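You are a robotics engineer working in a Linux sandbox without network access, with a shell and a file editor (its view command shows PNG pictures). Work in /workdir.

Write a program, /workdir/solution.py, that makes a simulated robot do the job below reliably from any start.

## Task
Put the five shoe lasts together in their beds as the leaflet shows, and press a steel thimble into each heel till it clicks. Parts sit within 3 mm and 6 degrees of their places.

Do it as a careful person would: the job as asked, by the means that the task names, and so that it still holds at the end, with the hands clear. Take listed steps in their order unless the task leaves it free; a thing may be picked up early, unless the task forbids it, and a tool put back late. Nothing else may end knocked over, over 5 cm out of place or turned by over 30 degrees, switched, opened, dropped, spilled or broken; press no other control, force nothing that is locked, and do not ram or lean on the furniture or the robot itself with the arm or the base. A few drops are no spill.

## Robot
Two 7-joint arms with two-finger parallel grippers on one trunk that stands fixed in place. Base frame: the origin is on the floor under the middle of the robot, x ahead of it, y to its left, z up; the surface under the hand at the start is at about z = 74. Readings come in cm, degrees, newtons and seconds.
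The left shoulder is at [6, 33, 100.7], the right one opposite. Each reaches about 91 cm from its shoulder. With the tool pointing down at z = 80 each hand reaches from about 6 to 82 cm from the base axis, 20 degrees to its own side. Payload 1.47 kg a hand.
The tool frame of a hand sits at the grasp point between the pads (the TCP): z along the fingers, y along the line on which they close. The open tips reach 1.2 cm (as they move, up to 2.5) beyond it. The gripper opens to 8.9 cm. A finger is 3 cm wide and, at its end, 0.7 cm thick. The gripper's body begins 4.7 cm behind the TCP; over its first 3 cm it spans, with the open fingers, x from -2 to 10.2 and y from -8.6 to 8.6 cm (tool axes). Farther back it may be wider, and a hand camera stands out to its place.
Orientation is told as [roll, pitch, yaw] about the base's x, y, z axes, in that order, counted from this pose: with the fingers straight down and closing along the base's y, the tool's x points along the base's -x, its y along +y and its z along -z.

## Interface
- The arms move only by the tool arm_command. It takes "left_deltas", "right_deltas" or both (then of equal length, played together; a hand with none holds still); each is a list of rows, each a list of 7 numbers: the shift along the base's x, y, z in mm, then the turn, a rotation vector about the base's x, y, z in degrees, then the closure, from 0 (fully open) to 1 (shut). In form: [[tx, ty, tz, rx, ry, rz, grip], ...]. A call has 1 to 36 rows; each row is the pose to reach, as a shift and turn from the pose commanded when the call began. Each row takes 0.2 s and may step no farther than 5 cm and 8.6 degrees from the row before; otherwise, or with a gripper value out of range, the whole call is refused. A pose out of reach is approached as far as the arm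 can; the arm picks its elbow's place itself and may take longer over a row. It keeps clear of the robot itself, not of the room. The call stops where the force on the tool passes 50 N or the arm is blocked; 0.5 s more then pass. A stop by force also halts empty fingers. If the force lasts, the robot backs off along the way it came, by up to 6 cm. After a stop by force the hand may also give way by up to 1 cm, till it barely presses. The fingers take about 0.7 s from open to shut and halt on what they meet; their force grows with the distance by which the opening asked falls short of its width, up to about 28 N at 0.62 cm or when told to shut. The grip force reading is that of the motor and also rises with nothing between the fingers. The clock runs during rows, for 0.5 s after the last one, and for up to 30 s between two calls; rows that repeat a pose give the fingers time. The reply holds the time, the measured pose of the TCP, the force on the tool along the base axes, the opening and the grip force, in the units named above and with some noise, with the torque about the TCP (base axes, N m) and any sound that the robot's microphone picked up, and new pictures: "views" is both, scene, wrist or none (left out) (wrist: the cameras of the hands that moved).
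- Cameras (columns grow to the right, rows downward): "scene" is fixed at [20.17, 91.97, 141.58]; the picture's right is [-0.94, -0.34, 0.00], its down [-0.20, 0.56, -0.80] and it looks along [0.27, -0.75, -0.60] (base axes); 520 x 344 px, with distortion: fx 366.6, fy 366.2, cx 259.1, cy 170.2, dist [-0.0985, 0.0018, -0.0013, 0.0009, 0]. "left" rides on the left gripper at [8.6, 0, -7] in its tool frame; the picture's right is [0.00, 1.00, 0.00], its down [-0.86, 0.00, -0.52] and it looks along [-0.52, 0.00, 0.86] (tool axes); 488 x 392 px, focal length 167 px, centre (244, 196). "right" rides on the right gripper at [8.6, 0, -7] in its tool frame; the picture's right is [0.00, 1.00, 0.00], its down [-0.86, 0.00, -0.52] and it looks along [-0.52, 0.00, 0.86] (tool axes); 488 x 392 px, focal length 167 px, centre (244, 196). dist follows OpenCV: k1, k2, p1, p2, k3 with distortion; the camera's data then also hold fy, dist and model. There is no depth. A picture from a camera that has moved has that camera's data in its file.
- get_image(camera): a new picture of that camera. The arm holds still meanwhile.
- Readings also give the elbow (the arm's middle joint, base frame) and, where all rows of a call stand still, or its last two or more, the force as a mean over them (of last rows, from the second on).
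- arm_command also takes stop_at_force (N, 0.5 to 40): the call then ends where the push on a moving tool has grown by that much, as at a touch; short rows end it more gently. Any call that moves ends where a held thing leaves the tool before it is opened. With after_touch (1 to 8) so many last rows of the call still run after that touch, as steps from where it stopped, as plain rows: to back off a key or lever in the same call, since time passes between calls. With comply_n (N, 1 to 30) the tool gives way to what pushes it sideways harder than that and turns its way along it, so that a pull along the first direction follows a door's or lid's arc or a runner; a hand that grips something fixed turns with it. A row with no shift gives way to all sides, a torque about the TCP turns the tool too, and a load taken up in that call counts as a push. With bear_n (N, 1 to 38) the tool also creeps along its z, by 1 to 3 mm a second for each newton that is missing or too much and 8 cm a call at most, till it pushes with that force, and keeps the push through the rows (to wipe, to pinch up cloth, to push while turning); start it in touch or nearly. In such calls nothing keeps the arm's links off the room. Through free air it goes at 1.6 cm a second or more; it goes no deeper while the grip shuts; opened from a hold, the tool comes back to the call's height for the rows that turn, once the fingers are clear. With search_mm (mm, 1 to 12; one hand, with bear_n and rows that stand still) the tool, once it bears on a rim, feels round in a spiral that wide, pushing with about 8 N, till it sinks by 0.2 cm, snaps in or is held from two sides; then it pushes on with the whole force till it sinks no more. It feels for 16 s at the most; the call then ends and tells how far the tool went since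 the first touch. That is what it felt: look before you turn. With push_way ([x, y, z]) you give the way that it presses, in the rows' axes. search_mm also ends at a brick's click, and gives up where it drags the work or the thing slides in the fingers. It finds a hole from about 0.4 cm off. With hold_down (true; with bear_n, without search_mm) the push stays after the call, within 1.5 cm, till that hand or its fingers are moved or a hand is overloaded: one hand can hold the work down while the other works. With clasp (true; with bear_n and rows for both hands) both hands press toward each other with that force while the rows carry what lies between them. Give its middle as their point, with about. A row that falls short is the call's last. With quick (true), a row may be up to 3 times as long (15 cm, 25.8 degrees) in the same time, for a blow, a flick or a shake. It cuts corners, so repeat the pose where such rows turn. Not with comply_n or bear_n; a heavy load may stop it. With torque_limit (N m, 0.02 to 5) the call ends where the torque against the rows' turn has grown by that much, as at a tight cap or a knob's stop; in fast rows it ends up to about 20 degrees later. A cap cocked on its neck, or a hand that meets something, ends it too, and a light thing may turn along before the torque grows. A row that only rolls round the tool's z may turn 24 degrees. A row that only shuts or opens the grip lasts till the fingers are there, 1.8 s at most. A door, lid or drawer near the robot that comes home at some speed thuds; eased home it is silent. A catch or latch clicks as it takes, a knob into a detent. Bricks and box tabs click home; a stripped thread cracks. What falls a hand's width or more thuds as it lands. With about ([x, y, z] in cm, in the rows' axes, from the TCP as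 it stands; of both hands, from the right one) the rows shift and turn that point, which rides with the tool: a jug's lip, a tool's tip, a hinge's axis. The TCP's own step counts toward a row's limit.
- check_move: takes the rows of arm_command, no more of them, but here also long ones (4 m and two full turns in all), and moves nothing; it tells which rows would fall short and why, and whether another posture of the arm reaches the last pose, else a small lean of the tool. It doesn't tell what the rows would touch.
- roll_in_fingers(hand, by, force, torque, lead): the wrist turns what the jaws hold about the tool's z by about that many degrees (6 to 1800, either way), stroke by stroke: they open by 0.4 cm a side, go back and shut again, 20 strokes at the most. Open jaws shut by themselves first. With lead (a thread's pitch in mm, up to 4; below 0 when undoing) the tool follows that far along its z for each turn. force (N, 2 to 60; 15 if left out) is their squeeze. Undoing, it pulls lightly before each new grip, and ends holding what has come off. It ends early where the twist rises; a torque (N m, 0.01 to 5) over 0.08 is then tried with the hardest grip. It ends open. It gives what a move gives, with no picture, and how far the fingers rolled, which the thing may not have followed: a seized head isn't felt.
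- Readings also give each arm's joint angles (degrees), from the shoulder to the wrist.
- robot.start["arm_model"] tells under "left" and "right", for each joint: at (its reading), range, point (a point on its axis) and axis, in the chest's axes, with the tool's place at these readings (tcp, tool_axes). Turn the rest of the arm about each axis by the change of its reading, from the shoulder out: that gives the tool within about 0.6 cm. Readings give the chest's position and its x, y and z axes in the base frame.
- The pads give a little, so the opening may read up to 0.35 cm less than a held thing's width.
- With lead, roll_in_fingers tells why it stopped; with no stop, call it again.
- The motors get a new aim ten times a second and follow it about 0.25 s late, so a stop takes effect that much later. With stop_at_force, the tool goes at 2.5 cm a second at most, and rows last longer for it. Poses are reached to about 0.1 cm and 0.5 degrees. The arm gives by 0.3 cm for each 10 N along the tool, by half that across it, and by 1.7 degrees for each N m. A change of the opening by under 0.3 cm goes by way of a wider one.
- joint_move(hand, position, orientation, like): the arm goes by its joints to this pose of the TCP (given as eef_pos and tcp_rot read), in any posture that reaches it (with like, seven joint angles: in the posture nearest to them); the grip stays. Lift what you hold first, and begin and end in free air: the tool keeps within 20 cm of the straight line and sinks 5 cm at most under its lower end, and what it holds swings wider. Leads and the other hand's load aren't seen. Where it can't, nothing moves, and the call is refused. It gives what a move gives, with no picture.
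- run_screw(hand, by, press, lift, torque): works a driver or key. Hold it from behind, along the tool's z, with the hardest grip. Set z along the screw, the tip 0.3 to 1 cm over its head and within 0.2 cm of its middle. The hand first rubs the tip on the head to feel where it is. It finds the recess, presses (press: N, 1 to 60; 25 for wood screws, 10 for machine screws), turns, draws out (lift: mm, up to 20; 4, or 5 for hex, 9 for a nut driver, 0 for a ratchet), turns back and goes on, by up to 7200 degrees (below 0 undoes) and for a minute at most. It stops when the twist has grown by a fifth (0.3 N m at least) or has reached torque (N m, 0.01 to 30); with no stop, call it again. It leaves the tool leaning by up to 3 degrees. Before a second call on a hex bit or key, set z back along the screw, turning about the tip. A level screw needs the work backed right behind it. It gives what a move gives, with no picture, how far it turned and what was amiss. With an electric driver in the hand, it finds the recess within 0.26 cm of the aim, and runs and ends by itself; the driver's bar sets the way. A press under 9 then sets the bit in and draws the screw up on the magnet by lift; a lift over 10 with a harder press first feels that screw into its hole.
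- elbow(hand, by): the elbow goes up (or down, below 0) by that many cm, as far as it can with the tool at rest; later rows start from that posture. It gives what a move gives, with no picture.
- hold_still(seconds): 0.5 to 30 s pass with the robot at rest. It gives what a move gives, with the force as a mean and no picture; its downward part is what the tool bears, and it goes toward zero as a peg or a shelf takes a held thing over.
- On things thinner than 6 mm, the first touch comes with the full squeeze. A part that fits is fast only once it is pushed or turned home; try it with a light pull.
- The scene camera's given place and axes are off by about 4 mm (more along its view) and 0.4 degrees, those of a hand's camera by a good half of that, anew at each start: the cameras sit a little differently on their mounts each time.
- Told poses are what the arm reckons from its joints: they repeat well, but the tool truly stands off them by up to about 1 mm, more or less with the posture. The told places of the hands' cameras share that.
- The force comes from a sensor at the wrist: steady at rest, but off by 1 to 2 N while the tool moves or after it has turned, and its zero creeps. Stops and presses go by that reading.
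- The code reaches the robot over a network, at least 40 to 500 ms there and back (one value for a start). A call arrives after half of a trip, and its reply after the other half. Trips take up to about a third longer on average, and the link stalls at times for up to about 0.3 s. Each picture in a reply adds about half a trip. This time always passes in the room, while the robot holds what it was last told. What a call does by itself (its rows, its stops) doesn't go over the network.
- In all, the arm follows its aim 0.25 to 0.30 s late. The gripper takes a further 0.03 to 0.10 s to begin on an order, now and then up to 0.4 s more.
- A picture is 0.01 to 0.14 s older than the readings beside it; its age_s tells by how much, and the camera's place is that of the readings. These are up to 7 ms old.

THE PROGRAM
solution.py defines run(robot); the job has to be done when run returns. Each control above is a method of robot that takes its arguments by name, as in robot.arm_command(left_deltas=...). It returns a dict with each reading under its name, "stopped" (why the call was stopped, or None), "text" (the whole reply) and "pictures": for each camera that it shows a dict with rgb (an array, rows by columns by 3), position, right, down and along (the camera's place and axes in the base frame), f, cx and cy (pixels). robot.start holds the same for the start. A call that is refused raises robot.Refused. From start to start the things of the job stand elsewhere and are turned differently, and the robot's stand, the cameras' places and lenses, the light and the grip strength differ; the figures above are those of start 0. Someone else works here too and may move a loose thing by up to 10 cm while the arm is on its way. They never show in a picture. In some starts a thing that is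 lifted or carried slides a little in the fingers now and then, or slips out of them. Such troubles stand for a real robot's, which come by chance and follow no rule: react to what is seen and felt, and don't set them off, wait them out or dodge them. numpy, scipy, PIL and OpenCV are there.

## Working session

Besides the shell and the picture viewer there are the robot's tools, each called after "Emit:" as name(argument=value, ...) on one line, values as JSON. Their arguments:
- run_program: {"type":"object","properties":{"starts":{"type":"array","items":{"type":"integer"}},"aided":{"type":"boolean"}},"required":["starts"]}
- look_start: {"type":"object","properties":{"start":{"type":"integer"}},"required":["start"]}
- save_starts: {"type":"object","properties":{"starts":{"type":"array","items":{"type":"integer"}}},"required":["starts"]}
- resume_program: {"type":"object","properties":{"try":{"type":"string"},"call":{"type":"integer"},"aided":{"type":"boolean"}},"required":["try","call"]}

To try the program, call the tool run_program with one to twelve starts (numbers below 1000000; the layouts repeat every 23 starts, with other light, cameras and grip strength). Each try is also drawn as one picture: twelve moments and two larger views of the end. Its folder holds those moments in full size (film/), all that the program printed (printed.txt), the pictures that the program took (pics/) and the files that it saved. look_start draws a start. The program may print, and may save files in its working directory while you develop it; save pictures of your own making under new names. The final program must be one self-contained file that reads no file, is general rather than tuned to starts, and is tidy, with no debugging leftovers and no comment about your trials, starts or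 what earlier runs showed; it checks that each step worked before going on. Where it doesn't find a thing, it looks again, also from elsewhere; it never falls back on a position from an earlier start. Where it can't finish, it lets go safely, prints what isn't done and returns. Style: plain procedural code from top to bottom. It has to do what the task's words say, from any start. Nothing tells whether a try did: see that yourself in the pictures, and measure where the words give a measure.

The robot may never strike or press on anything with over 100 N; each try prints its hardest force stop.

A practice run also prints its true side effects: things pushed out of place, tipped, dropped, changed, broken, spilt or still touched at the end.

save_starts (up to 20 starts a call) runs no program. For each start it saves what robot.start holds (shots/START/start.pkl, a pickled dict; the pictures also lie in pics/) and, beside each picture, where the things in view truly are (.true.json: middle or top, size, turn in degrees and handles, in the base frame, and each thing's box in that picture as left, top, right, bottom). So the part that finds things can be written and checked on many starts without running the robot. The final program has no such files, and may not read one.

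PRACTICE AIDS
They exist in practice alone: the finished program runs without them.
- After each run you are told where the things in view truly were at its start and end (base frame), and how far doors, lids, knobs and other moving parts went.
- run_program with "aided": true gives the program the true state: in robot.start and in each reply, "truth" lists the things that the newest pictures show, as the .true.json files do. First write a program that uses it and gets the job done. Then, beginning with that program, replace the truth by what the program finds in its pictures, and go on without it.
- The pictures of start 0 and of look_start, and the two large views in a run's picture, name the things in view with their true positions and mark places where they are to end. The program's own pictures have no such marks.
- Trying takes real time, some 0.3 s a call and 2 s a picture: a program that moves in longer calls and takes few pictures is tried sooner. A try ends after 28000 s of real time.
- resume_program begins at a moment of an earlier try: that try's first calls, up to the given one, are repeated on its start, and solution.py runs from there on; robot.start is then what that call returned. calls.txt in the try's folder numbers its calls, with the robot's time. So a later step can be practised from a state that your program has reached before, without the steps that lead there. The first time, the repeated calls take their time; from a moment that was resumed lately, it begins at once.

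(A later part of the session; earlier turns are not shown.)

```bash
cd /workdir && ls && wc -l src/* && cat src/a_base.py src/b_arm.py
```

```text
ba.py
ba2.py
body.py
devlib.py
export.py
lib.py
mk.sh
mont.py
off.py
pics
plate0.py
plate_fit.pkl
plate_init.pkl
rep.py
runs
shape.py
shape_fit.pkl
shots
show.py
solution.py
src
start0
swiv.py
t1.py
t2.py
t3.py
t4.py
t5.py
t6.py
top.py
truth.py
v
  270 src/a_base.py
  218 src/b_arm.py
  211 src/c_cam.py
  176 src/d_parts.py
   37 src/dev.py
  175 src/e_small.py
  113 src/f_plan.py
  130 src/g_survey.py
  101 src/h_work.py
 1431 total
"""Put five shoe lasts together in their beds and press a thimble into each heel.

Lengths are in cm, angles in degrees, forces in N. Poses are 4 x 4 matrices in the base frame.
Both halves of a last share one frame: origin on the sole under the dovetail, x toward the toe, z up.
A thimble's frame has its origin in its foot and z toward its flange.
"""
import itertools

import cv2
import numpy as np
from scipy.interpolate import CubicSpline
from scipy.ndimage import gaussian_filter1d
from scipy.spatial.transform import Rotation

# ---------------------------------------------------------------- the robot

HANDS = ("left", "right")
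OTHER = {"left": "right", "right": "left"}
SIDE = {"left": 1, "right": -1}
SHOULDER = {"left": np.array([6, 33, 100.7]), "right": np.array([6, -33, 100.7])}
UPPER_ARM, FOREARM, WRIST_OFFSET, HAND_LENGTH = 29.77, 35.1, 7.6, 24.68
UPPER_ARM_CRANK, FOREARM_CRANK = 10.16, 12.75
OPEN = 8.9
CAMERA_MOUNT = np.array([[0, -0.85627, -0.51653, 8.57],
                         [1, 0, 0, 0],
                         [0, -0.51653, 0.85627, -7.03],
                         [0, 0, 0, 1]])
X, Y, Z = np.eye(3)
POINT_DOWN = np.diag([-1.0, 1, -1, 1])

# ---------------------------------------------------------------- the bench

TABLE = 74.0
BED_FLOOR = TABLE + 1.2
PLATE_TOP = TABLE + 1.7
# The plate is screwed to the bench. Its frame is that of the middle last, and these are given in it.
PLATE_CORNERS = ((-9.5, -19.4), (10.9, 19.4))
BENCH_CORNERS = ((-23.6, -46.0), (38.0, 64.0))
WALL_Y = -55.0
BED_STEP = (0.265, -7.4, 0)
BED_GROWTH = np.array([0.0422, 0.0268])
BED_OUTLINE = np.array([
    (-6.59, 0.55), (-6.65, -0.26), (-6.35, -1.00), (-5.83, -1.60), (-5.13, -1.94), (-4.40, -2.12),
    (-3.65, -2.20), (-2.91, -2.22), (-2.16, -2.21), (-1.43, -2.15), (-0.70, -2.10), (0.04, -2.09),
    (0.77, -2.14), (1.50, -2.24), (2.22, -2.39), (2.93, -2.61), (3.66, -2.74), (4.41, -2.81),
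    (5.16, -2.80), (5.90, -2.73), (6.64, -2.58), (7.36, -2.34), (8.04, -1.99), (8.65, -1.50),
    (9.11, -0.84), (9.14, -0.03), (8.68, 0.60), (8.15, 1.14), (7.54, 1.58), (6.90, 1.96),
    (6.21, 2.26), (5.51, 2.52), (4.78, 2.70), (4.04, 2.79), (3.29, 2.81), (2.54, 2.77),
    (1.81, 2.68), (1.07, 2.60), (0.34, 2.49), (-0.39, 2.40), (-1.13, 2.34), (-1.86, 2.29),
    (-2.59, 2.26), (-3.33, 2.22), (-4.08, 2.19), (-4.83, 2.07), (-5.55, 1.79), (-6.17, 1.30)])
BLOCK_HEIGHT = 1.6
LEAFLET = np.array([(x, y, z) for x, z in [*np.linspace((-0.3, 0), (13.2, 26.5), 9), (19, 0)]
                    for y in np.linspace(21, -21, 12)])

# ---------------------------------------------------------------- the parts

COLOURS = ("yellow", "green", "orange", "blue", "red")  # sizes 21 to 25, beds from left to right
HUES = (46, 120, 22, 216, 2.5)
WOOD = len(COLOURS)
# Cross-sections of size 23: share of the length, middle y, bottom z, top z, half widths at SECTION_LEVELS.
SECTION_LEVELS = np.array([0, 0.07, 0.25, 0.5, 0.76, 0.94, 1])
SECTIONS = {
    "forepart": np.array([
        [0.000, 0.19, 0.00, 5.36, 1.81, 2.08, 2.17, 1.96, 1.61, 1.31, 1.24],
        [0.081, 0.21, 0.00, 5.32, 1.93, 2.09, 2.21, 2.03, 1.69, 1.32, 1.13],
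        [0.201, 0.21, 0.00, 4.55, 2.05, 2.24, 2.38, 2.19, 1.80, 1.31, 1.02],
        [0.362, 0.08, 0.00, 3.42, 2.32, 2.50, 2.65, 2.46, 1.98, 1.34, 1.01],
        [0.543, -0.06, 0.03, 2.52, 2.36, 2.53, 2.65, 2.46, 1.98, 1.31, 0.88],
        [0.715, -0.23, 0.05, 2.08, 2.08, 2.21, 2.28, 2.12, 1.73, 1.20, 0.80],
        [0.856, -0.35, 0.07, 1.84, 1.53, 1.62, 1.69, 1.54, 1.22, 0.83, 0.50],
        [0.952, -0.43, 0.08, 1.55, 0.87, 0.92, 0.95, 0.86, 0.66, 0.43, 0.22],
        [0.996, -0.41, 0.08, 1.18, 0.37, 0.38, 0.39, 0.34, 0.24, 0.15, 0.08],
        [1.004, -0.40, 0.08, 1.00, 0.17, 0.19, 0.19, 0.15, 0.10, 0.06, 0.03]]),
    "heel": np.array([
        [-1.000, 0.00, 0.00, 5.60, 0.27, 0.33, 0.36, 0.32, 0.22, 0.10, 0.04],
        [-0.990, 0.00, 0.00, 5.60, 0.46, 0.52, 0.53, 0.48, 0.37, 0.28, 0.18],
        [-0.945, 0.00, 0.00, 5.60, 0.95, 1.05, 1.09, 1.00, 0.83, 0.68, 0.60],
        [-0.850, 0.00, 0.00, 5.60, 1.43, 1.55, 1.64, 1.48, 1.23, 1.03, 0.94],
        [-0.700, 0.00, 0.00, 5.60, 1.73, 1.87, 1.96, 1.78, 1.48, 1.26, 1.14],
        [-0.500, 0.00, 0.00, 5.60, 1.81, 1.98, 2.06, 1.87, 1.57, 1.31, 1.19],
        [-0.250, 0.08, 0.00, 5.60, 1.83, 1.98, 2.07, 1.89, 1.58, 1.32, 1.21],
        [0.000, 0.19, 0.00, 5.60, 1.83, 2.04, 2.13, 1.93, 1.61, 1.32, 1.17]])}
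LENGTH_SHARE = {"forepart": 0.58, "heel": 0.42}
TONGUE_DEPTH = 0.745
HEEL_HEIGHT = 5.6
HOLE_FROM_BACK = 2.56
THIMBLE_LENGTH, THIMBLE_RADIUS, FLANGE_RADIUS, FLANGE_THICKNESS, BORE_RADIUS = 2.8, 0.6, 0.8, 0.2, 0.42
# Centre of mass, and the directions that point down when the thing is at rest, upright first.
CENTRES = {"forepart": (3.25, 0.05, 1.7), "heel": (-3.08, 0.04, 2.64), "thimble": (0, 0, 1.5)}
RESTS = {
    "forepart": ((0, 0, -1), (0.36, 0.73, 0.58), (0.19, -0.83, 0.52), (0.44, 0, 0.9), (-0.92, 0.39, 0),
                 (-0.88, -0.48, 0)),
    "heel": ((0, 0, -1), (-0.08, 0.98, 0.19), (0.03, -0.98, 0.19), (1, 0, 0), (0, 0, 1)),
    "thimble": ((0, 0, -1), (1, 0, -0.08), (0, 0, 1))}
# Ways to grip size 23: the point between the pads, the line on which they close, the width there,
# how far the fingers reach below the point, and a cost.
GRIPS = {
    "forepart": (((3.3, 0.05, 1.3), Y, 5.3, 0.6, 0), ((1.5, 0.2, 2.6), Y, 4.5, 0.6, 15)),
    "heel": (((-2.6, 0.05, 1.5), Y, 4.15, 0.7, 0), ((-2.6, 0.05, 3.2), Y, 3.85, 0.7, 12),
             ((-3.2, 0, 3), X, 6.45, 1.2, 5), ((-2.6, 0.05, 2.8), Z, 5.6, 1.2, 30)),
    "thimble": (((0, 0, 2.7), Y, 1.6, 1.1, 0), ((0, 0, 2.7), Y, 1.6, 0.6, 8), ((0, 0, 1.4), Y, 1.4, 0.45, 10))}


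# ---------------------------------------------------------------- geometry

def norm(v):
    return np.linalg.norm(v, axis=-1)


def unit(v):
    return v / np.maximum(norm(v), 1e-9)[..., None]


def dot(a, b):
    return (a * b).sum(-1)


def across(v, axis):
    """The share of v that is square to the axis."""
    return v - dot(v, axis)[..., None] * axis


def angle_about(a, b, axis):
    return np.degrees(np.arctan2(dot(np.cross(a, b), axis), dot(a, b)))


def angle_between(a, b):
    return np.degrees(np.arccos(np.clip(dot(unit(a), unit(b)), -1, 1)))


def shift(v):
    v = np.asarray(v, float)
    pose = np.tile(np.eye(4), v.shape[:-1] + (1, 1))
    pose[..., :3, 3] = v
    return pose


def turn(vector):
    vector = np.asarray(vector, float)
    pose = shift(0 * vector)
    matrices = Rotation.from_rotvec(vector.reshape(-1, 3), degrees=True).as_matrix()
    pose[..., :3, :3] = matrices.reshape(vector.shape + (3,))
    return pose


def turn_onto(a, b):
    """The least turn that takes the direction a onto b."""
    axis = np.cross(a, b)
    return turn((unit(axis) if norm(axis) > 1e-6 else X) * angle_between(a, b))


def turn_between(a, b):
    """The rotation vector, in base axes, from pose a to pose b."""
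    return Rotation.from_matrix(b[:3, :3] @ a[:3, :3].T).as_rotvec(degrees=True)


def about(point, rotation):
    return shift(point) @ rotation @ shift(-np.asarray(point))


def place_of(pose):
    return pose[..., :3, 3]


def apply(pose, points):
    return np.asarray(points) @ pose[:3, :3].T + pose[:3, 3]


def apply_each(poses, points):
    return points @ np.swapaxes(poses[..., :3, :3], -1, -2) + place_of(poses)[..., None, :]


def at_height(xy, z):
    xy = np.asarray(xy, float)
    return np.concatenate([xy, np.zeros(xy.shape[:-1] + (1,)) + np.asarray(z)[..., None]], -1)


def grid(*axes):
    return np.stack(np.meshgrid(*axes, indexing="ij"), -1)


def box_corners(low, high):
    return np.array(list(itertools.product(*zip(low, high))), float)


def outline_normals(outline):
    tangent = unit(np.roll(outline, -1, -2) - np.roll(outline, 1, -2))
    return np.stack([tangent[..., 1], -tangent[..., 0]], -1)


# ---------------------------------------------------------------- shapes

def last_lofts(kind, size):
    """Rings of points, in order along x, for the body and, on a forepart, the tongue."""
    table = SECTIONS[kind]
    x = np.outer(table[:, 0], np.ones(7)) * (21 + size) / 1.5 * LENGTH_SHARE[kind]
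    z = table[:, 2:3] + (table[:, 3:4] - table[:, 2:3]) * SECTION_LEVELS
    flanks = []
    for side in (1, -1):
        flank = np.stack([x, (table[:, 1:2] + side * table[:, 4:]) * (5.2 + 0.15 * size) / 5.5, z], -1)
        for axis in (0, 1):
            count = flank.shape[axis]
            spline = CubicSpline(np.arange(count), flank, axis=axis, bc_type="natural")
            flank = spline(np.arange(0, count - 0.9, 0.5))
        flanks.append(flank[:, ::side])
    lofts = [np.concatenate(flanks, 1)]
    if kind == "forepart":
        heights = (0.3, 2.3, 4.36, 4.6, 4.6, 4.36, 2.3, 0.3)
        widths = (1, 1, 1, 0.2, -0.2, -1, -1, -1)
        lofts.append(np.array([[(depth, half * w, h) for w, h in zip(widths, heights)]
                               for depth, half in ((-TONGUE_DEPTH, 0.6), (0, 0.33))]))
    return lofts


def circle(radius, z, count=24):
    angles = np.linspace(0, 2 * np.pi, count, endpoint=False)
    return at_height(radius * np.stack([np.cos(angles), np.sin(angles)], -1), z)


def thimble_lofts():
    neck = THIMBLE_LENGTH - FLANGE_THICKNESS
    return [np.array([circle(THIMBLE_RADIUS, 0), circle(THIMBLE_RADIUS, neck)]),
            np.array([circle(FLANGE_RADIUS, neck), circle(FLANGE_RADIUS, THIMBLE_LENGTH)])]


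def mesh_edges(lofts):
    """One row for each directed edge: its two corners, its own face and the face across it."""
    faces, first = [], 0
    for loft in lofts:
        index = first + np.arange(loft[..., 0].size).reshape(loft.shape[:2])
        beside = np.roll(index, -1, 1)
        faces += list(np.stack([index[:-1], beside[:-1], beside[1:], index[1:]], -1).reshape(-1, 4))
        faces += [index[0, ::-1], index[-1]]
        first += index.size
    owner = {edge: i for i, face in enumerate(faces) for edge in zip(face, np.roll(face, -1))}
    return np.array([(a, b, face, owner[b, a]) for (a, b), face in owner.items()])


def new_thing(kind, size=None):
    """A forepart, heel or thimble whose pose is not known yet."""
    centre = np.array(CENTRES[kind], float)
    if kind == "thimble":
        name, size, lofts = "thimble", None, thimble_lofts()
    else:
        name, lofts = f"{COLOURS[size]} {kind}", last_lofts(kind, size)
        centre[0] *= (21 + size) / 23
    pieces = [lofts[0][:8], lofts[0][7:], lofts[1]] if kind == "forepart" else lofts
    return {"name": name, "kind": kind, "size": size, "centre": centre, "pose": None, "failed": [],
            "points": np.concatenate([loft.reshape(-1, 3) for loft in lofts]),
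            "edges": mesh_edges(lofts), "pieces": [piece.reshape(-1, 3) for piece in pieces]}


def centre_of(thing):
    return apply(thing["pose"], thing["centre"])


def bed_pose(job, size):
    return job["plate"] @ shift(np.multiply(BED_STEP, size - 2))


def bed_outlines():
    return np.array([BED_OUTLINE * (1 + BED_GROWTH * k) + np.multiply(BED_STEP[:2], k) for k in range(-2, 3)])


def depth_within(job, corners, points):
    """How far the points lie inside a rectangle of the plate's frame."""
    local = apply(np.linalg.inv(job["plate"]), points)[..., :2]
    return np.minimum(local - corners[0], corners[1] - local).min(-1)


# ---------------------------------------------------------------- kinematics, with the elbow up

def solve_arm(hand, poses):
    """For tool poses: joint angles, the reach to spare (below 0 if out of reach), elbow and wrist."""
    axis, shoulder = poses[..., :3, 2], SHOULDER[hand]
    hand_root = place_of(poses) - HAND_LENGTH * axis
    outward = unit(across((hand_root - shoulder) * (1, 1, 0), axis))
    for _ in range(14):
        wrist = hand_root - WRIST_OFFSET * outward
        span, ahead = norm(wrist - shoulder), unit(wrist - shoulder)
        above = unit(across(Z, ahead))
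        dip = np.arccos(np.clip((span ** 2 + FOREARM ** 2 - UPPER_ARM ** 2) / (2 * span * FOREARM), -1, 1))
        dip = dip[..., None]
        roll_dip = dip + np.radians(FOREARM_CRANK)
        forearm = np.cos(roll_dip) * ahead - np.sin(roll_dip) * above
        outward = unit(outward + unit(across(forearm, axis)))
    elbow = wrist - FOREARM * (np.cos(dip) * ahead - np.sin(dip) * above)
    heading = unit(ahead * (1, 1, 0))
    hinge, sign = np.cross(Z, heading), -SIDE[hand]
    joints = np.stack([
        sign * angle_about(X, heading, Z),
        angle_about(Z, elbow - shoulder, hinge) - UPPER_ARM_CRANK,
        0 * span,
        angle_about(elbow - shoulder, wrist - elbow, hinge) + UPPER_ARM_CRANK + FOREARM_CRANK,
        sign * angle_about(hinge, np.cross(forearm, axis), forearm),
        angle_between(forearm, axis),
        sign * angle_about(outward, poses[..., :3, 0], axis)], -1)
    usable = ((abs(joints[..., 6]) < 167) & (abs(joints[..., 5] - 72) < 54) & (abs(joints[..., 4]) < 120)
              & (angle_between(outward, across(forearm, axis)) < 3) & (span > 21))
    return joints, np.where(usable, UPPER_ARM + FOREARM - 0.5 - span, -10), elbow, wrist


def pose_of_joints(hand, joints):
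    """The tool poses for rows of joint angles."""
    q = np.moveaxis(np.asarray(joints, float), -1, 0)[..., None]
    sign = -SIDE[hand]
    return (shift(SHOULDER[hand]) @ turn(sign * q[0] * Z) @ turn(q[1] * Y) @ turn(sign * q[2] * Z)
            @ shift(apply(turn(UPPER_ARM_CRANK * Y), UPPER_ARM * Z)) @ turn(q[3] * Y)
            @ shift(apply(turn(-FOREARM_CRANK * Y), FOREARM * Z)) @ turn(sign * q[4] * Z) @ turn(q[5] * Y)
            @ shift((-WRIST_OFFSET, 0, HAND_LENGTH)) @ turn((sign * q[6] + 180) * Z))


def upright_tool(place, yaw):
    return shift(place) @ turn(yaw * Z) @ POINT_DOWN


# ---------------------------------------------------------------- clearance

def tip_reach(gap):
    """How far the fingertips stand beyond the TCP at this opening."""
    return np.sqrt(5.47 ** 2 - (gap / 2 - 0.95) ** 2) - 3.0


def hand_balls(gap):
    """Balls (x, y, z, radius) that cover the hand, in the tool frame. All but the fingers' are padded."""
    tip, half = tip_reach(gap), gap / 2
    balls = [(9.4, 0, -8.4, 2.4), (7, 0, -10, 1.6), (5, 0, -11.5, 1.6), (-4, 0, -9.3, 3), (-4, 0, -11.5, 3)]
    balls += [(0, 0, z, 5.2) for z in (-13.5, -17, -21, -25)]
    for side in (1, -1):
        balls += [(x, side * (half + 0.35), tip - 0.33, 0.37) for x in (-1.2, -0.6, 0, 0.6, 1.2)]
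        balls += [(x, side * (half + 0.58), tip - up, 0.65) for x in (-1, 0, 1) for up in (1.3, 2.2, 3.1, 4)]
        balls += [(0, side * (half + 0.6), tip - 5.4, 1.4), (0, side * (3.8 + 0.4 * gap), tip - 6.9, 1.7)]
        balls += [(0, side * y, z, r) for y in (1, 3) for z, r in ((-7, 2.5), (-10, 3.6))]
    return np.array(balls)


def solid(pose, points, pad=0.0):
    """A convex obstacle round the points: its bounding planes and its bounding ball."""
    normals = unit(np.array([n for n in itertools.product((-3, -1, 0, 1, 3), repeat=3)
                             if 3 in np.abs(n) and (0 in n or 1 not in np.abs(n))], float)) @ pose[:3, :3].T
    points = apply(pose, points)
    middle = (points.min(0) + points.max(0)) / 2
    return normals, (points @ normals.T).max(0) + pad, middle, norm(points - middle).max() + pad


def half_space(point, normal):
    return normal[None], np.array([dot(point, normal)]), point, np.inf


def obstacles(job, hand, without=()):
    """Everything that this hand must keep off, but for the things named. Bench and plate come first."""
    plate, (low, high) = job["plate"], PLATE_CORNERS
    found = [half_space(TABLE * Z, Z), solid(plate, box_corners((*low, -2), (*high, PLATE_TOP - BED_FLOOR))),
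             half_space(apply(plate, WALL_Y * Y), plate[:3, 1]), solid(job["leaflet"], LEAFLET, 0.3), *job["clutter"]]
    for thing in job["things"]:
        if thing["pose"] is not None and not any(thing is other for other in without):
            found += [solid(thing["pose"], piece) for piece in thing["pieces"]]
    if hand:
        found.append(solid(park_pose(OTHER[hand]), box_corners((-30, -9, -32), (11, 9, 3)), 1.0))
    return found


def ball_clearance(solids, centres, radii):
    """The least distance, up to 3 cm, from each row of balls to the solids."""
    radii = np.broadcast_to(radii, centres.shape[:-1]).ravel()
    flat = centres.reshape(-1, 3)
    squares = dot(flat, flat)
    least = np.full(len(flat), 3.0)
    for normals, offsets, middle, size in solids:
        near = np.flatnonzero(squares - 2 * flat @ middle + middle @ middle < (size + radii + 3) ** 2)
        if len(near):
            least[near] = np.minimum(least[near], (flat[near] @ normals.T - offsets).max(1) - radii[near])
    return least.reshape(centres.shape[:-1]).min(-1)


def hand_clearance(solids, poses, gap, load=None):
    """The clearance of the hand and its load (points in the tool frame) at each of the tool poses."""
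    balls = hand_balls(gap)
    if load is not None:
        balls = np.concatenate([balls, np.c_[load, np.full(len(load), 0.3)]])
    return ball_clearance(solids, apply_each(poses, balls[:, :3]), balls[:, 3])


def arm_clearance(solids, elbow, wrist):
    return ball_clearance(solids, np.stack([wrist, (wrist + elbow) / 2, elbow], -2), (8, 9, 10.5))


def clearance(solids, hand, poses, gap, load=None):
    return np.minimum(hand_clearance(solids, poses, gap, load), arm_clearance(solids, *solve_arm(hand, poses)[2:]))


# ---------------------------------------------------------------- moving

def note(job, reply):
    job["readings"].update({key: value for key, value in reply.items() if key != "pictures"})
    return reply


def told_pose(job, hand):
    pose = shift(job["readings"][f"{hand}_eef_pos"])
    pose[:3, :3] = Rotation.from_euler("xyz", job["readings"][f"{hand}_tcp_rot"], degrees=True).as_matrix()
    return pose @ POINT_DOWN


def tool_pose(job, hand):
    return shift(job["arm_offset"][hand] + job["tool_offset"][hand]) @ told_pose(job, hand)


def finger_gap(job, hand):
    return float(np.clip(job["readings"][f"{hand}_finger_gap"], 0, OPEN))


def send(job, hand, steps, **options):
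    """Play rows of (shift, turn) with the present grip."""
    rows = [[float(v) for v in (*np.multiply(step[:3], 10), *step[3:], job["closure"][hand])] for step in steps]
    return note(job, job["robot"].arm_command(**{f"{hand}_deltas": rows}, **options))


def move_by(job, hand, way, rotation=(0, 0, 0), speed=12.0, **options):
    """A straight move that starts and ends softly."""
    count = int(np.clip(np.ceil(max(norm(way) / (0.2 * speed), norm(rotation) / 4)), 1, 34))
    shares = (1 - np.cos(np.pi * np.arange(1, count + 1) / count)) / 2
    return send(job, hand, np.outer(np.r_[shares, 1, 1], np.r_[way, rotation]), **options)


def move_to(job, hand, goal, **options):
    here = tool_pose(job, hand)
    return move_by(job, hand, place_of(goal) - place_of(here), turn_between(here, goal), **options)


def set_gap(job, hand, gap):
    job["closure"][hand] = float(np.clip(1 - gap / OPEN, 0, 1))
    return send(job, hand, np.zeros((1, 6)))


def drawn_back(hand, pose, distance):
    """The pose raised, and pulled in if it is far from the shoulder."""
    inward = (SHOULDER[hand] - place_of(pose)) * (1, 1, 0)
    pull = np.clip((norm(inward) - 40) / 30, 0, 1)
    return shift(distance * (Z + pull * unit(inward))) @ pose


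def travel(job, hand, goal, load=None, without=()):
    """Go to a pose in free air by the joints, on the shortest clear route. Tells whether it got there."""
    solids = obstacles(job, hand, without)
    gap = finger_gap(job, hand)
    for rise_here, rise_there in ((0, 0), (0, 4), (4, 0), (4, 4), (0, 10), (10, 0), (9, 9), (16, 16)):
        here = tool_pose(job, hand)
        ends = ((here, rise_here), (goal, rise_there))
        route = np.array([drawn_back(hand, pose, rise) for pose, rise in ends if rise] + [goal])
        joints, spare, _, _ = solve_arm(hand, route)
        if spare.min() < -0.3:
            continue
        stations = np.r_[[job["readings"][f"{hand}_joint angles"]], joints]
        path = np.concatenate([np.linspace(a, b, 40) for a, b in zip(stations, stations[1:])])
        room = clearance(solids, hand, pose_of_joints(hand, path), gap, load)
        if room.min() < min(1.2, room[0] - 0.1, room[-1] - 0.1):
            continue
        if all(swing(job, hand, pose, like) for pose, like in zip(route, joints)):
            return True
    return False


def swing(job, hand, goal, like):
    place = place_of(goal) - job["arm_offset"][hand] - job["tool_offset"][hand]
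    angles = Rotation.from_matrix((goal @ POINT_DOWN)[:3, :3]).as_euler("xyz", degrees=True)
    try:
        note(job, job["robot"].joint_move(hand=hand, position=place.tolist(), orientation=angles.tolist(),
                                          like=like.tolist()))
    except job["robot"].Refused:
        return False
    return norm(place_of(tool_pose(job, hand)) - place_of(goal)) < 1.0


def park_pose(hand):
    return upright_tool(SHOULDER[hand] + (29, 0, 14), 180)


def park(job, hand):
    goal = park_pose(hand)
    return norm(place_of(tool_pose(job, hand)) - place_of(goal)) < 1.0 or travel(job, hand, goal)


def go(job, hand, goal, load=None, without=()):
    """Travel with the other arm out of the way."""
    return park(job, OTHER[hand]) and travel(job, hand, goal, load, without)
```

```bash
cd /workdir && cat src/c_cam.py src/d_parts.py
```

```text
# ---------------------------------------------------------------- pictures

def chroma(image):
    red, green, blue = np.moveaxis(image, -1, 0)
    return np.stack([red - (green + blue) / 2, (green - blue) * 0.866], -1)


def hue_axis(hue):
    return np.array([np.cos(np.radians(hue)), np.sin(np.radians(hue))], np.float32)


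def white_balanced(rgb):
    """The picture scaled so that its commonest tint, that of the bench, is a mid grey."""
    image = rgb.astype(np.float32)
    samples = image[:300:3, ::3].reshape(-1, 3) + 1
    samples = samples[(samples.min(1) > 0.62 * samples.max(1)) & (samples.mean(1) > 0.6 * samples.mean())]
    tints = samples / samples.mean(1, keepdims=True)
    white = np.median(tints, 0)
    for _ in range(3):
        apart = abs(tints - white).max(1)
        white = np.median(tints[apart <= np.median(apart)], 0)
    return image * (150 / np.median(samples.mean(1)) / white).astype(np.float32)


def colour_labels(image):
    """For each pixel the index of its part colour, WOOD, or -1."""
    hue, saturation, value = cv2.split(cv2.cvtColor(cv2.GaussianBlur(image, (0, 0), 0.7), cv2.COLOR_RGB2HSV))
    labels = np.full(hue.shape, -1, np.int8)
    bands = ((WOOD, 22, 90, 0.25), (0, 40, 62, 0.42), (1, 90, 160, 0.2), (2, 13, 28, 0.55), (3, 195, 235, 0.36),
             (4, -12, 12, 0.42))
    for label, low, high, least in bands:
        labels[((hue - low) % 360 < high - low) & (saturation > least) & (saturation * value > 12)] = label
    return labels


def make_view(job, hand, picture):
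    camera = shift(picture["position"])
    axes = np.array([picture["right"], picture["down"], picture["along"]], float).T
    camera[:3, :3] = Rotation.from_matrix(axes).as_matrix()
    image = white_balanced(picture["rgb"])
    view = {"hand": hand, "told": camera, "image": image, "labels": colour_labels(image),
            "focal": picture["f"], "middle": np.array([picture["cx"], picture["cy"]]) - 0.5,
            "gap": finger_gap(job, hand)}
    locate_view(job, view)
    return view


def camera_pose(view, arm_offset, mount_error):
    return shift(arm_offset) @ view["told"] @ shift(mount_error[:3]) @ turn(mount_error[3:])


def locate_view(job, view):
    """Apply the calibration to a view, and mark the pixels that its own hand hides."""
    hand = view["hand"]
    view["camera"] = camera_pose(view, job["arm_offset"][hand], job["mount_error"][hand])
    view["tool"] = shift(job["arm_offset"][hand]) @ view["told"] @ np.linalg.inv(CAMERA_MOUNT)
    tip, half = tip_reach(view["gap"]), view["gap"] / 2
    finger = box_corners((-1.55, half, tip - 4.6), (1.55, half + 1.25, tip - 0.9))
    finger = np.r_[finger, box_corners((-1.55, half, tip - 1), (1.55, half + 0.7, tip))]
    link = np.r_[box_corners((-1.4, half, tip - 6.5), (1.4, half + 1.4, tip - 4)),
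                 box_corners((-1, 1, -7), (1, 5 + 0.45 * view["gap"], tip - 5.8))]
    body = box_corners((-2, -5.2, -7.5), (2.1, 5.2, -4.6))
    hidden = silhouette(view, view["tool"], [body, finger, link, finger * (1, -1, 1), link * (1, -1, 1)])
    view["hidden"] = grown(hidden, 2)


def look(job, hand):
    view = make_view(job, hand, job["robot"].get_image(camera=hand)["pictures"][hand])
    job["tool_offset"][hand] += place_of(view["tool"]) - place_of(tool_pose(job, hand))
    return view


def project(view, points, camera=None):
    camera = view["camera"] if camera is None else camera
    local = (points - place_of(camera)) @ camera[:3, :3]
    return local[..., :2] / np.maximum(local[..., 2:], 0.3) * view["focal"] + view["middle"]


def back_project(view, pixel, z):
    """Where the ray through a pixel meets the level z."""
    ray = view["camera"][:3, :3] @ np.r_[(pixel - view["middle"]) / view["focal"], 1]
    eye = place_of(view["camera"])
    return eye + ray * (z - eye[2]) / min(ray[2], -1e-3)


def sample(channel, pixels):
    """The channel's values at a 2-D array of pixels; NaN outside the picture."""
    return cv2.remap(channel, pixels.astype(np.float32), None, cv2.INTER_LINEAR, borderValue=(np.nan,) * 4)


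def masked(channel, hidden):
    return np.where(hidden, np.nan, channel).astype(np.float32)


def grown(mask, pixels):
    return cv2.dilate(mask.astype(np.uint8), np.ones((2 * pixels + 1,) * 2, np.uint8)) > 0


def silhouette(view, pose, pieces):
    mask = np.zeros(view["labels"].shape, np.uint8)
    for piece in pieces:
        points = apply(pose, piece)
        points = points[(points - place_of(view["camera"])) @ view["camera"][:3, 2] > 0.3]
        if len(points):
            pixels = np.round(project(view, points).clip(-6000, 6000) * 4).astype(np.int32)
            cv2.fillConvexPoly(mask, cv2.convexHull(pixels), 1, shift=2)
    return mask > 0


def find_edges(channel, pixels, normals, reach):
    """Along each normal the place where the channel falls most steeply, and by how much it falls."""
    steps = np.arange(-reach - 2, reach + 2.01, 0.25)
    profiles = sample(channel, pixels[:, None] + steps[:, None] * normals[:, None])
    seen = np.isfinite(profiles).all(1)
    profiles = np.nan_to_num(profiles)
    slope = -gaussian_filter1d(profiles, 3, axis=1, order=1, mode="nearest")
    row, peak = np.arange(len(pixels)), slope[:, 8:-8].argmax(1) + 8
    before, top, after = slope[row, peak - 1], slope[row, peak], slope[row, peak + 1]
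    offset = steps[peak] + 0.25 * np.clip((before - after) / (2 * (before - 2 * top + after) - 1e-6), -1, 1)
    fall = (profiles[row, peak - 8] - profiles[row, peak + 8]) * (top >= np.maximum(before, after))
    return pixels + offset[:, None] * normals, np.where(seen, fall, np.nan)


def robust_step(misfit, values, spread, scale):
    """One Gauss-Newton step that discounts misfits beyond the scale and keeps values within their spread."""
    errors = misfit(values)
    slopes = np.stack([(misfit(values + 1e-3 * step) - errors) * 1e3 for step in np.eye(len(values))], -1)
    prior = 0.25 / np.square(spread)
    step = np.zeros(len(values))
    for _ in range(3):
        weighted = slopes.T / (1 + ((errors + slopes @ step) / scale) ** 2)
        step = -np.linalg.solve(weighted @ slopes + np.diag(prior), weighted @ errors + prior * values)
    return values + step


def top_down(views, channels, points):
    """The channels of all views sampled at a 2-D array of points; NaN where a view does not see them."""
    return np.array([sample(masked(channel, view["hidden"]), project(view, points))
                     for view, channel in zip(views, channels)])


def mean_seen(values, axis=0):
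    return np.nansum(values, axis) / np.maximum(np.isfinite(values).sum(axis), 1)


# ---------------------------------------------------------------- the plate, and calibrating on it

def find_plate(views):
    """The plate's rough pose from the pattern of its five wooden beds, or None."""
    cell = 0.25
    xs, ys = np.arange(20, 100, cell), np.arange(-60, 60, cell)
    wood = top_down(views, [view["labels"] == WOOD for view in views], at_height(grid(xs, ys), PLATE_TOP))
    wood = mean_seen(wood).astype(np.float32)
    best, pose = 0.6, None
    for yaw in np.arange(-20, 21, 2):
        pattern = np.zeros((104, 168), np.float32)
        outlines = apply(turn(yaw * Z), at_height(bed_outlines(), 0))[..., 1::-1] / cell + (84, 52)
        cv2.fillPoly(pattern, list(np.round(outlines).astype(np.int32)), 1)
        _, score, _, (column, row) = cv2.minMaxLoc(cv2.matchTemplate(wood, pattern, cv2.TM_CCOEFF_NORMED))
        if score > best:
            best, pose = score, shift((xs[row + 52], ys[column + 84], BED_FLOOR)) @ turn(yaw * Z)
    return pose


def bed_edges(view, camera, plate, reach):
    """Points of the beds' outlines (plate frame), where the picture shows them, and their normals there."""
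    outlines = bed_outlines()
    points, outward = outlines.reshape(-1, 2), outline_normals(outlines).reshape(-1, 2)
    eye = apply(np.linalg.inv(plate), place_of(camera))
    points = at_height(points, (PLATE_TOP - BED_FLOOR) * (dot(eye[:2] - points, outward) > 0))
    pixels = project(view, apply(plate, points), camera)
    normals = -outline_normals(pixels.reshape(outlines.shape)).reshape(-1, 2)
    light = view["image"] if reach > 2 else view["image"] ** 2 / 300
    covered = view["hidden"] | ((view["labels"] >= 0) & (view["labels"] != WOOD))
    found, fall = find_edges(masked(light[..., 0] - light[..., 2], covered), pixels, normals, reach)
    good = fall > 12
    return points[good], found[good], normals[good]


def calibrate(job, views):
    """Fit the plate's pose, each camera's seat on its mount and each arm's offset to the beds' outlines."""
    rough = job["plate"]

    def plate_at(values):
        return shift((*values[:2], 0)) @ rough @ turn(values[2] * Z)

    def camera_at(values, view):
        own = values[3:].reshape(2, 9)[HANDS.index(view["hand"])]
        return camera_pose(view, own[:3], own[3:])

    def misfit(values):
        plate = plate_at(values)
        return np.concatenate([dot(project(view, apply(plate, points), camera_at(values, view)) - found, normals)
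                               for view, (points, found, normals) in zip(views, edges)])

    values = np.zeros(21)
    spread = np.r_[2, 2, 3, np.tile([0.05, 0.05, 0.02, 0.3, 0.3, 0.5, 0.3, 0.3, 0.3], 2)]
    for reach in (7, 5, 4, 3, 2, 1.5, 1.5):
        edges = [bed_edges(view, camera_at(values, view), plate_at(values), reach) for view in views]
        values = robust_step(misfit, values, spread, reach / 4)
    errors = abs(misfit(values))
    if len(errors) < 300 or np.median(errors) > 0.45:
        return False
    job["plate"] = plate_at(values)
    for hand, own in zip(HANDS, values[3:].reshape(2, 9)):
        job["arm_offset"][hand], job["mount_error"][hand] = own[:3], own[3:]
    for view in views:
        locate_view(job, view)
    return True


# ---------------------------------------------------------------- finding the halves of the lasts

def contour(view, thing, pose):
    """Points of the thing (its own frame) along its outline in a picture, their pixels and outward normals."""
    edges, pixels = thing["edges"], project(view, apply(pose, thing["points"]))
    a, b = pixels[edges[:, 0]], pixels[edges[:, 1]]
    facing = np.bincount(edges[:, 2], a[:, 0] * b[:, 1] - a[:, 1] * b[:, 0]) < 0
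    rim = edges[facing[edges[:, 2]] & ~facing[edges[:, 3]], :2]
    a, b = pixels[rim[:, 0]], pixels[rim[:, 1]]
    ends = np.cumsum(np.r_[0, norm(b - a)])
    stops = np.arange(0.5, ends[-1], max(2.0, ends[-1] / 250))
    i = np.searchsorted(ends, stops) - 1
    share = ((stops - ends[i]) / norm(b - a)[i])[:, None]
    points = thing["points"][rim[i, 0]] * (1 - share) + thing["points"][rim[i, 1]] * share
    pixels, normals = project(view, apply(pose, points)), unit(b - a)[i, ::-1] * (-1, 1)
    beside = ((pixels + 0.3 * normals) @ (1, 1j))[:, None]
    outer = abs(np.angle((b @ (1, 1j) - beside) / (a @ (1, 1j) - beside)).sum(1)) < 3
    return points[outer], pixels[outer], normals[outer]


def part_view(job, thing, view):
    """The view with the masks and channels that show this part, blanked where something else may cover it."""
    labels, axis = view["labels"], hue_axis(HUES[thing["size"]])
    others = ((labels >= 0) & (labels != WOOD) & (labels != thing["size"])).astype(np.uint8)
    blind = view["hidden"] | (cv2.morphologyEx(others, cv2.MORPH_OPEN, np.ones((3, 3))) > 0)
    for mate in job["things"]:
        if mate is not thing and mate["size"] == thing["size"] and mate["pose"] is not None:
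            blind = blind | silhouette(view, mate["pose"], mate["pieces"])
    tint, light = chroma(view["image"]), view["image"] ** 2 / 300
    coarse = np.maximum(tint @ axis - 1.5 * abs(tint @ (axis[::-1] * (-1, 1))), 0) - 0.3 * view["image"].min(2)
    bench = bench_points(job, 2, TABLE).reshape(-1, 3)
    unsure = blind | ~silhouette(view, np.eye(4), [bench]) | silhouette(view, job["leaflet"], [LEAFLET])
    if COLOURS[thing["size"]] == "orange":  # its highlights have the colour of wood
        unsure |= (labels == WOOD) & grown(labels == thing["size"], 8)
    return dict(view, unsure=unsure, own=(labels == thing["size"]) & ~unsure, coarse=masked(coarse, blind),
                fine=masked(chroma(light) @ axis - light.min(2), blind))


def outline_edges(job, view, thing, pose, reach):
    """The outline's points that are in sight, where the picture shows them, their normals and contrast."""
    points, pixels, normals = contour(view, thing, pose)
    if len(points) == 0:
        return points, pixels, normals, np.zeros(0)
    found, fall = find_edges(view["coarse" if reach > 2 else "fine"], pixels + 0.4 * normals, normals, reach)
    world = apply(pose, points)
    seen = np.isfinite(fall) & ((world[:, 2] > PLATE_TOP) | (depth_within(job, PLATE_CORNERS, world) < 0))
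    return points[seen], found[seen], normals[seen], fall[seen]


def fit_outline(job, thing, views, start, spread, frame=None, reaches=(8, 6, 4, 3, 2, 1.5, 1.5)):
    """The pose that fits the outlines best, and the share of them that it fits.

    It may leave the start by about the spread: three shifts and three turns in the given frame."""
    frame = shift(apply(start, thing["centre"])) if frame is None else frame
    local = np.linalg.inv(frame) @ start

    def pose_at(values):
        return frame @ shift(values[:3]) @ turn(values[3:]) @ local

    def misfit(values):
        pose = pose_at(values)
        return np.concatenate([dot(project(view, apply(pose, points)) - found, normals)[fall > 8]
                               for view, (points, found, normals, fall) in zip(views, edges)])

    values = np.zeros(6)
    for reach in reaches:
        edges = [outline_edges(job, view, thing, pose_at(values), reach) for view in views]
        values = robust_step(misfit, values, spread, reach / 3)
    return pose_at(values), (abs(misfit(values)) < 0.8).sum() / max(sum(len(e[0]) for e in edges), 40)


def overlap(view, thing, pose):
    """How well the silhouette matches the colour patch, and the shift in pixels that would centre it."""
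    shape = silhouette(view, pose, thing["pieces"]) & ~view["unsure"]
    both = np.count_nonzero(shape & view["own"])
    if both == 0:
        return 0, np.zeros(2)
    drawn, seen = (cv2.moments(mask.astype(np.uint8), True) for mask in (shape, view["own"]))
    apart = [seen[key] / seen["m00"] - drawn[key] / drawn["m00"] for key in ("m10", "m01")]
    return both / (drawn["m00"] + seen["m00"] - both), np.array(apart)


def patch_at(view, spot):
    """The view cut down to the colour patch that lies at a spot of the bench."""
    corners = project(view, spot + box_corners((-6, -6, -2), (6, 6, 5)))
    left, top = np.clip(corners.min(0), 0, np.subtract(view["own"].shape[::-1], 2)).astype(int)
    right, bottom = np.maximum(corners.max(0), (left + 2, top + 2)).astype(int)
    cut = dict(view, middle=view["middle"] - (left, top),
               **{key: view[key][top:bottom, left:right] for key in ("labels", "own", "unsure")})
    _, patches = cv2.connectedComponents(cut["own"].astype(np.uint8))
    core = silhouette(cut, shift(spot), [box_corners((-1, -1, -1), (1, 1, 1))])
    return dict(cut, own=np.isin(patches, patches[core & cut["own"]]))


def best_views(views, spot, count):
    """The views that show a spot most fully and from nearest by."""
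    def worth(view):
        pixels = project(view, spot + circle(3, 0, 12))
        return np.mean(sample(view["hidden"].astype(np.float32), pixels[None]) == 0) ** 3 / norm(
            place_of(view["camera"]) - spot)

    return [view for view in sorted(views, key=worth, reverse=True)[:count] if worth(view) > 0.004]


def floor_at(job, spot):
    return PLATE_TOP if depth_within(job, PLATE_CORNERS, at_height(spot[:2], 0)) > 0 else TABLE


def resting_pose(job, thing, rest, yaw, spot):
    pose = turn(yaw * Z) @ turn_onto(np.array(rest, float), -Z)
    lift = floor_at(job, spot) - apply(pose, thing["points"])[:, 2].min()
    return shift(at_height((spot - apply(pose, thing["centre"]))[:2], lift)) @ pose


def bench_points(job, cell, z, near=None, radius=0):
    """A grid of points at the level z, over the bench or round a spot."""
    low, high = apply(job["plate"], at_height(BENCH_CORNERS, 0)) if near is None else (near - radius, near + radius)
    return at_height(grid(np.arange(low[0], high[0], cell), np.arange(low[1], high[1], cell)), z)


def colour_spots(job, views):
    """The middles of the patches where most views agree on the part's colour, largest first."""
    points = bench_points(job, 0.4, TABLE + 2)
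    votes = np.array([sample(masked(view["own"], view["unsure"]), project(view, points)) for view in views])
    count, patches, stats, _ = cv2.connectedComponentsWithStats((mean_seen(votes) > 0.6).astype(np.uint8))
    order = sorted(range(1, count), key=lambda i: -stats[i, cv2.CC_STAT_AREA])
    spots = [points[patches == i].mean(0) for i in order if stats[i, cv2.CC_STAT_AREA] > 25]
    return [spot for spot in spots if ball_clearance([solid(job["leaflet"], LEAFLET)], spot[None], 0) > 0][:4]


def poses_at(job, thing, views, spot, rests):
    """The likeliest resting poses of a part at a spot."""
    patches = [patch_at(view, spot) for view in views[:3]]
    ranked = []
    for rest, yaw in itertools.product(rests, range(0, 360, 20)):
        pose = resting_pose(job, thing, rest, yaw, spot)
        for patch in patches[1::-1]:
            middle = apply(pose, thing["centre"])
            aim = project(patch, middle) + overlap(patch, thing, pose)[1]
            pose = resting_pose(job, thing, rest, yaw, back_project(patch, aim, middle[2]))
        ranked.append((np.mean([overlap(patch, thing, pose)[0] for patch in patches]), pose))
    return [pose for score, pose in sorted(ranked, key=lambda entry: -entry[0])[:2 + len(rests)] if score > 0.5]


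def tilt_of(pose):
    return angle_between(pose[..., :3, 2], Z)


def settle_on(job, thing, views, start, level):
    """Fit from a starting pose, level on the bench or freely. Gives the fit's quality and the pose."""
    views = best_views(views, apply(start, thing["centre"]), 4)
    if not views:
        return 0, start
    pose, share = fit_outline(job, thing, views, start, (2, 2, 0.01, 0.01, 0.01, 20) if level else (1, 1, 1, 15, 15, 15))
    cover = np.mean([overlap(patch_at(view, apply(pose, thing["centre"])), thing, pose)[0] for view in views])
    return min(share, 2 * cover - 0.8), pose


def find_part(job, thing, views):
    """The pose of a part in these views, or None."""
    views = [part_view(job, thing, view) for view in views]
    fits = [(0.6, None)]
    if thing["pose"] is not None:
        level = tilt_of(thing["pose"]) < 1 and abs(place_of(thing["pose"])[2] - TABLE) < 0.3
        fits.append(settle_on(job, thing, views, thing["pose"], level))
    for rests in (RESTS[thing["kind"]][:1], RESTS[thing["kind"]]):
        if max(quality for quality, _ in fits) > 0.8:
            break
        for spot in colour_spots(job, views):
            nearest = best_views(views, spot, 3)
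            for start in poses_at(job, thing, nearest, spot, rests) if nearest else ():
                fits.append(settle_on(job, thing, views, start, len(rests) == 1))
    thing["quality"] = sorted(quality for quality, _ in fits)[::-1]
    return max(fits, key=lambda fit: fit[0])[1]
```

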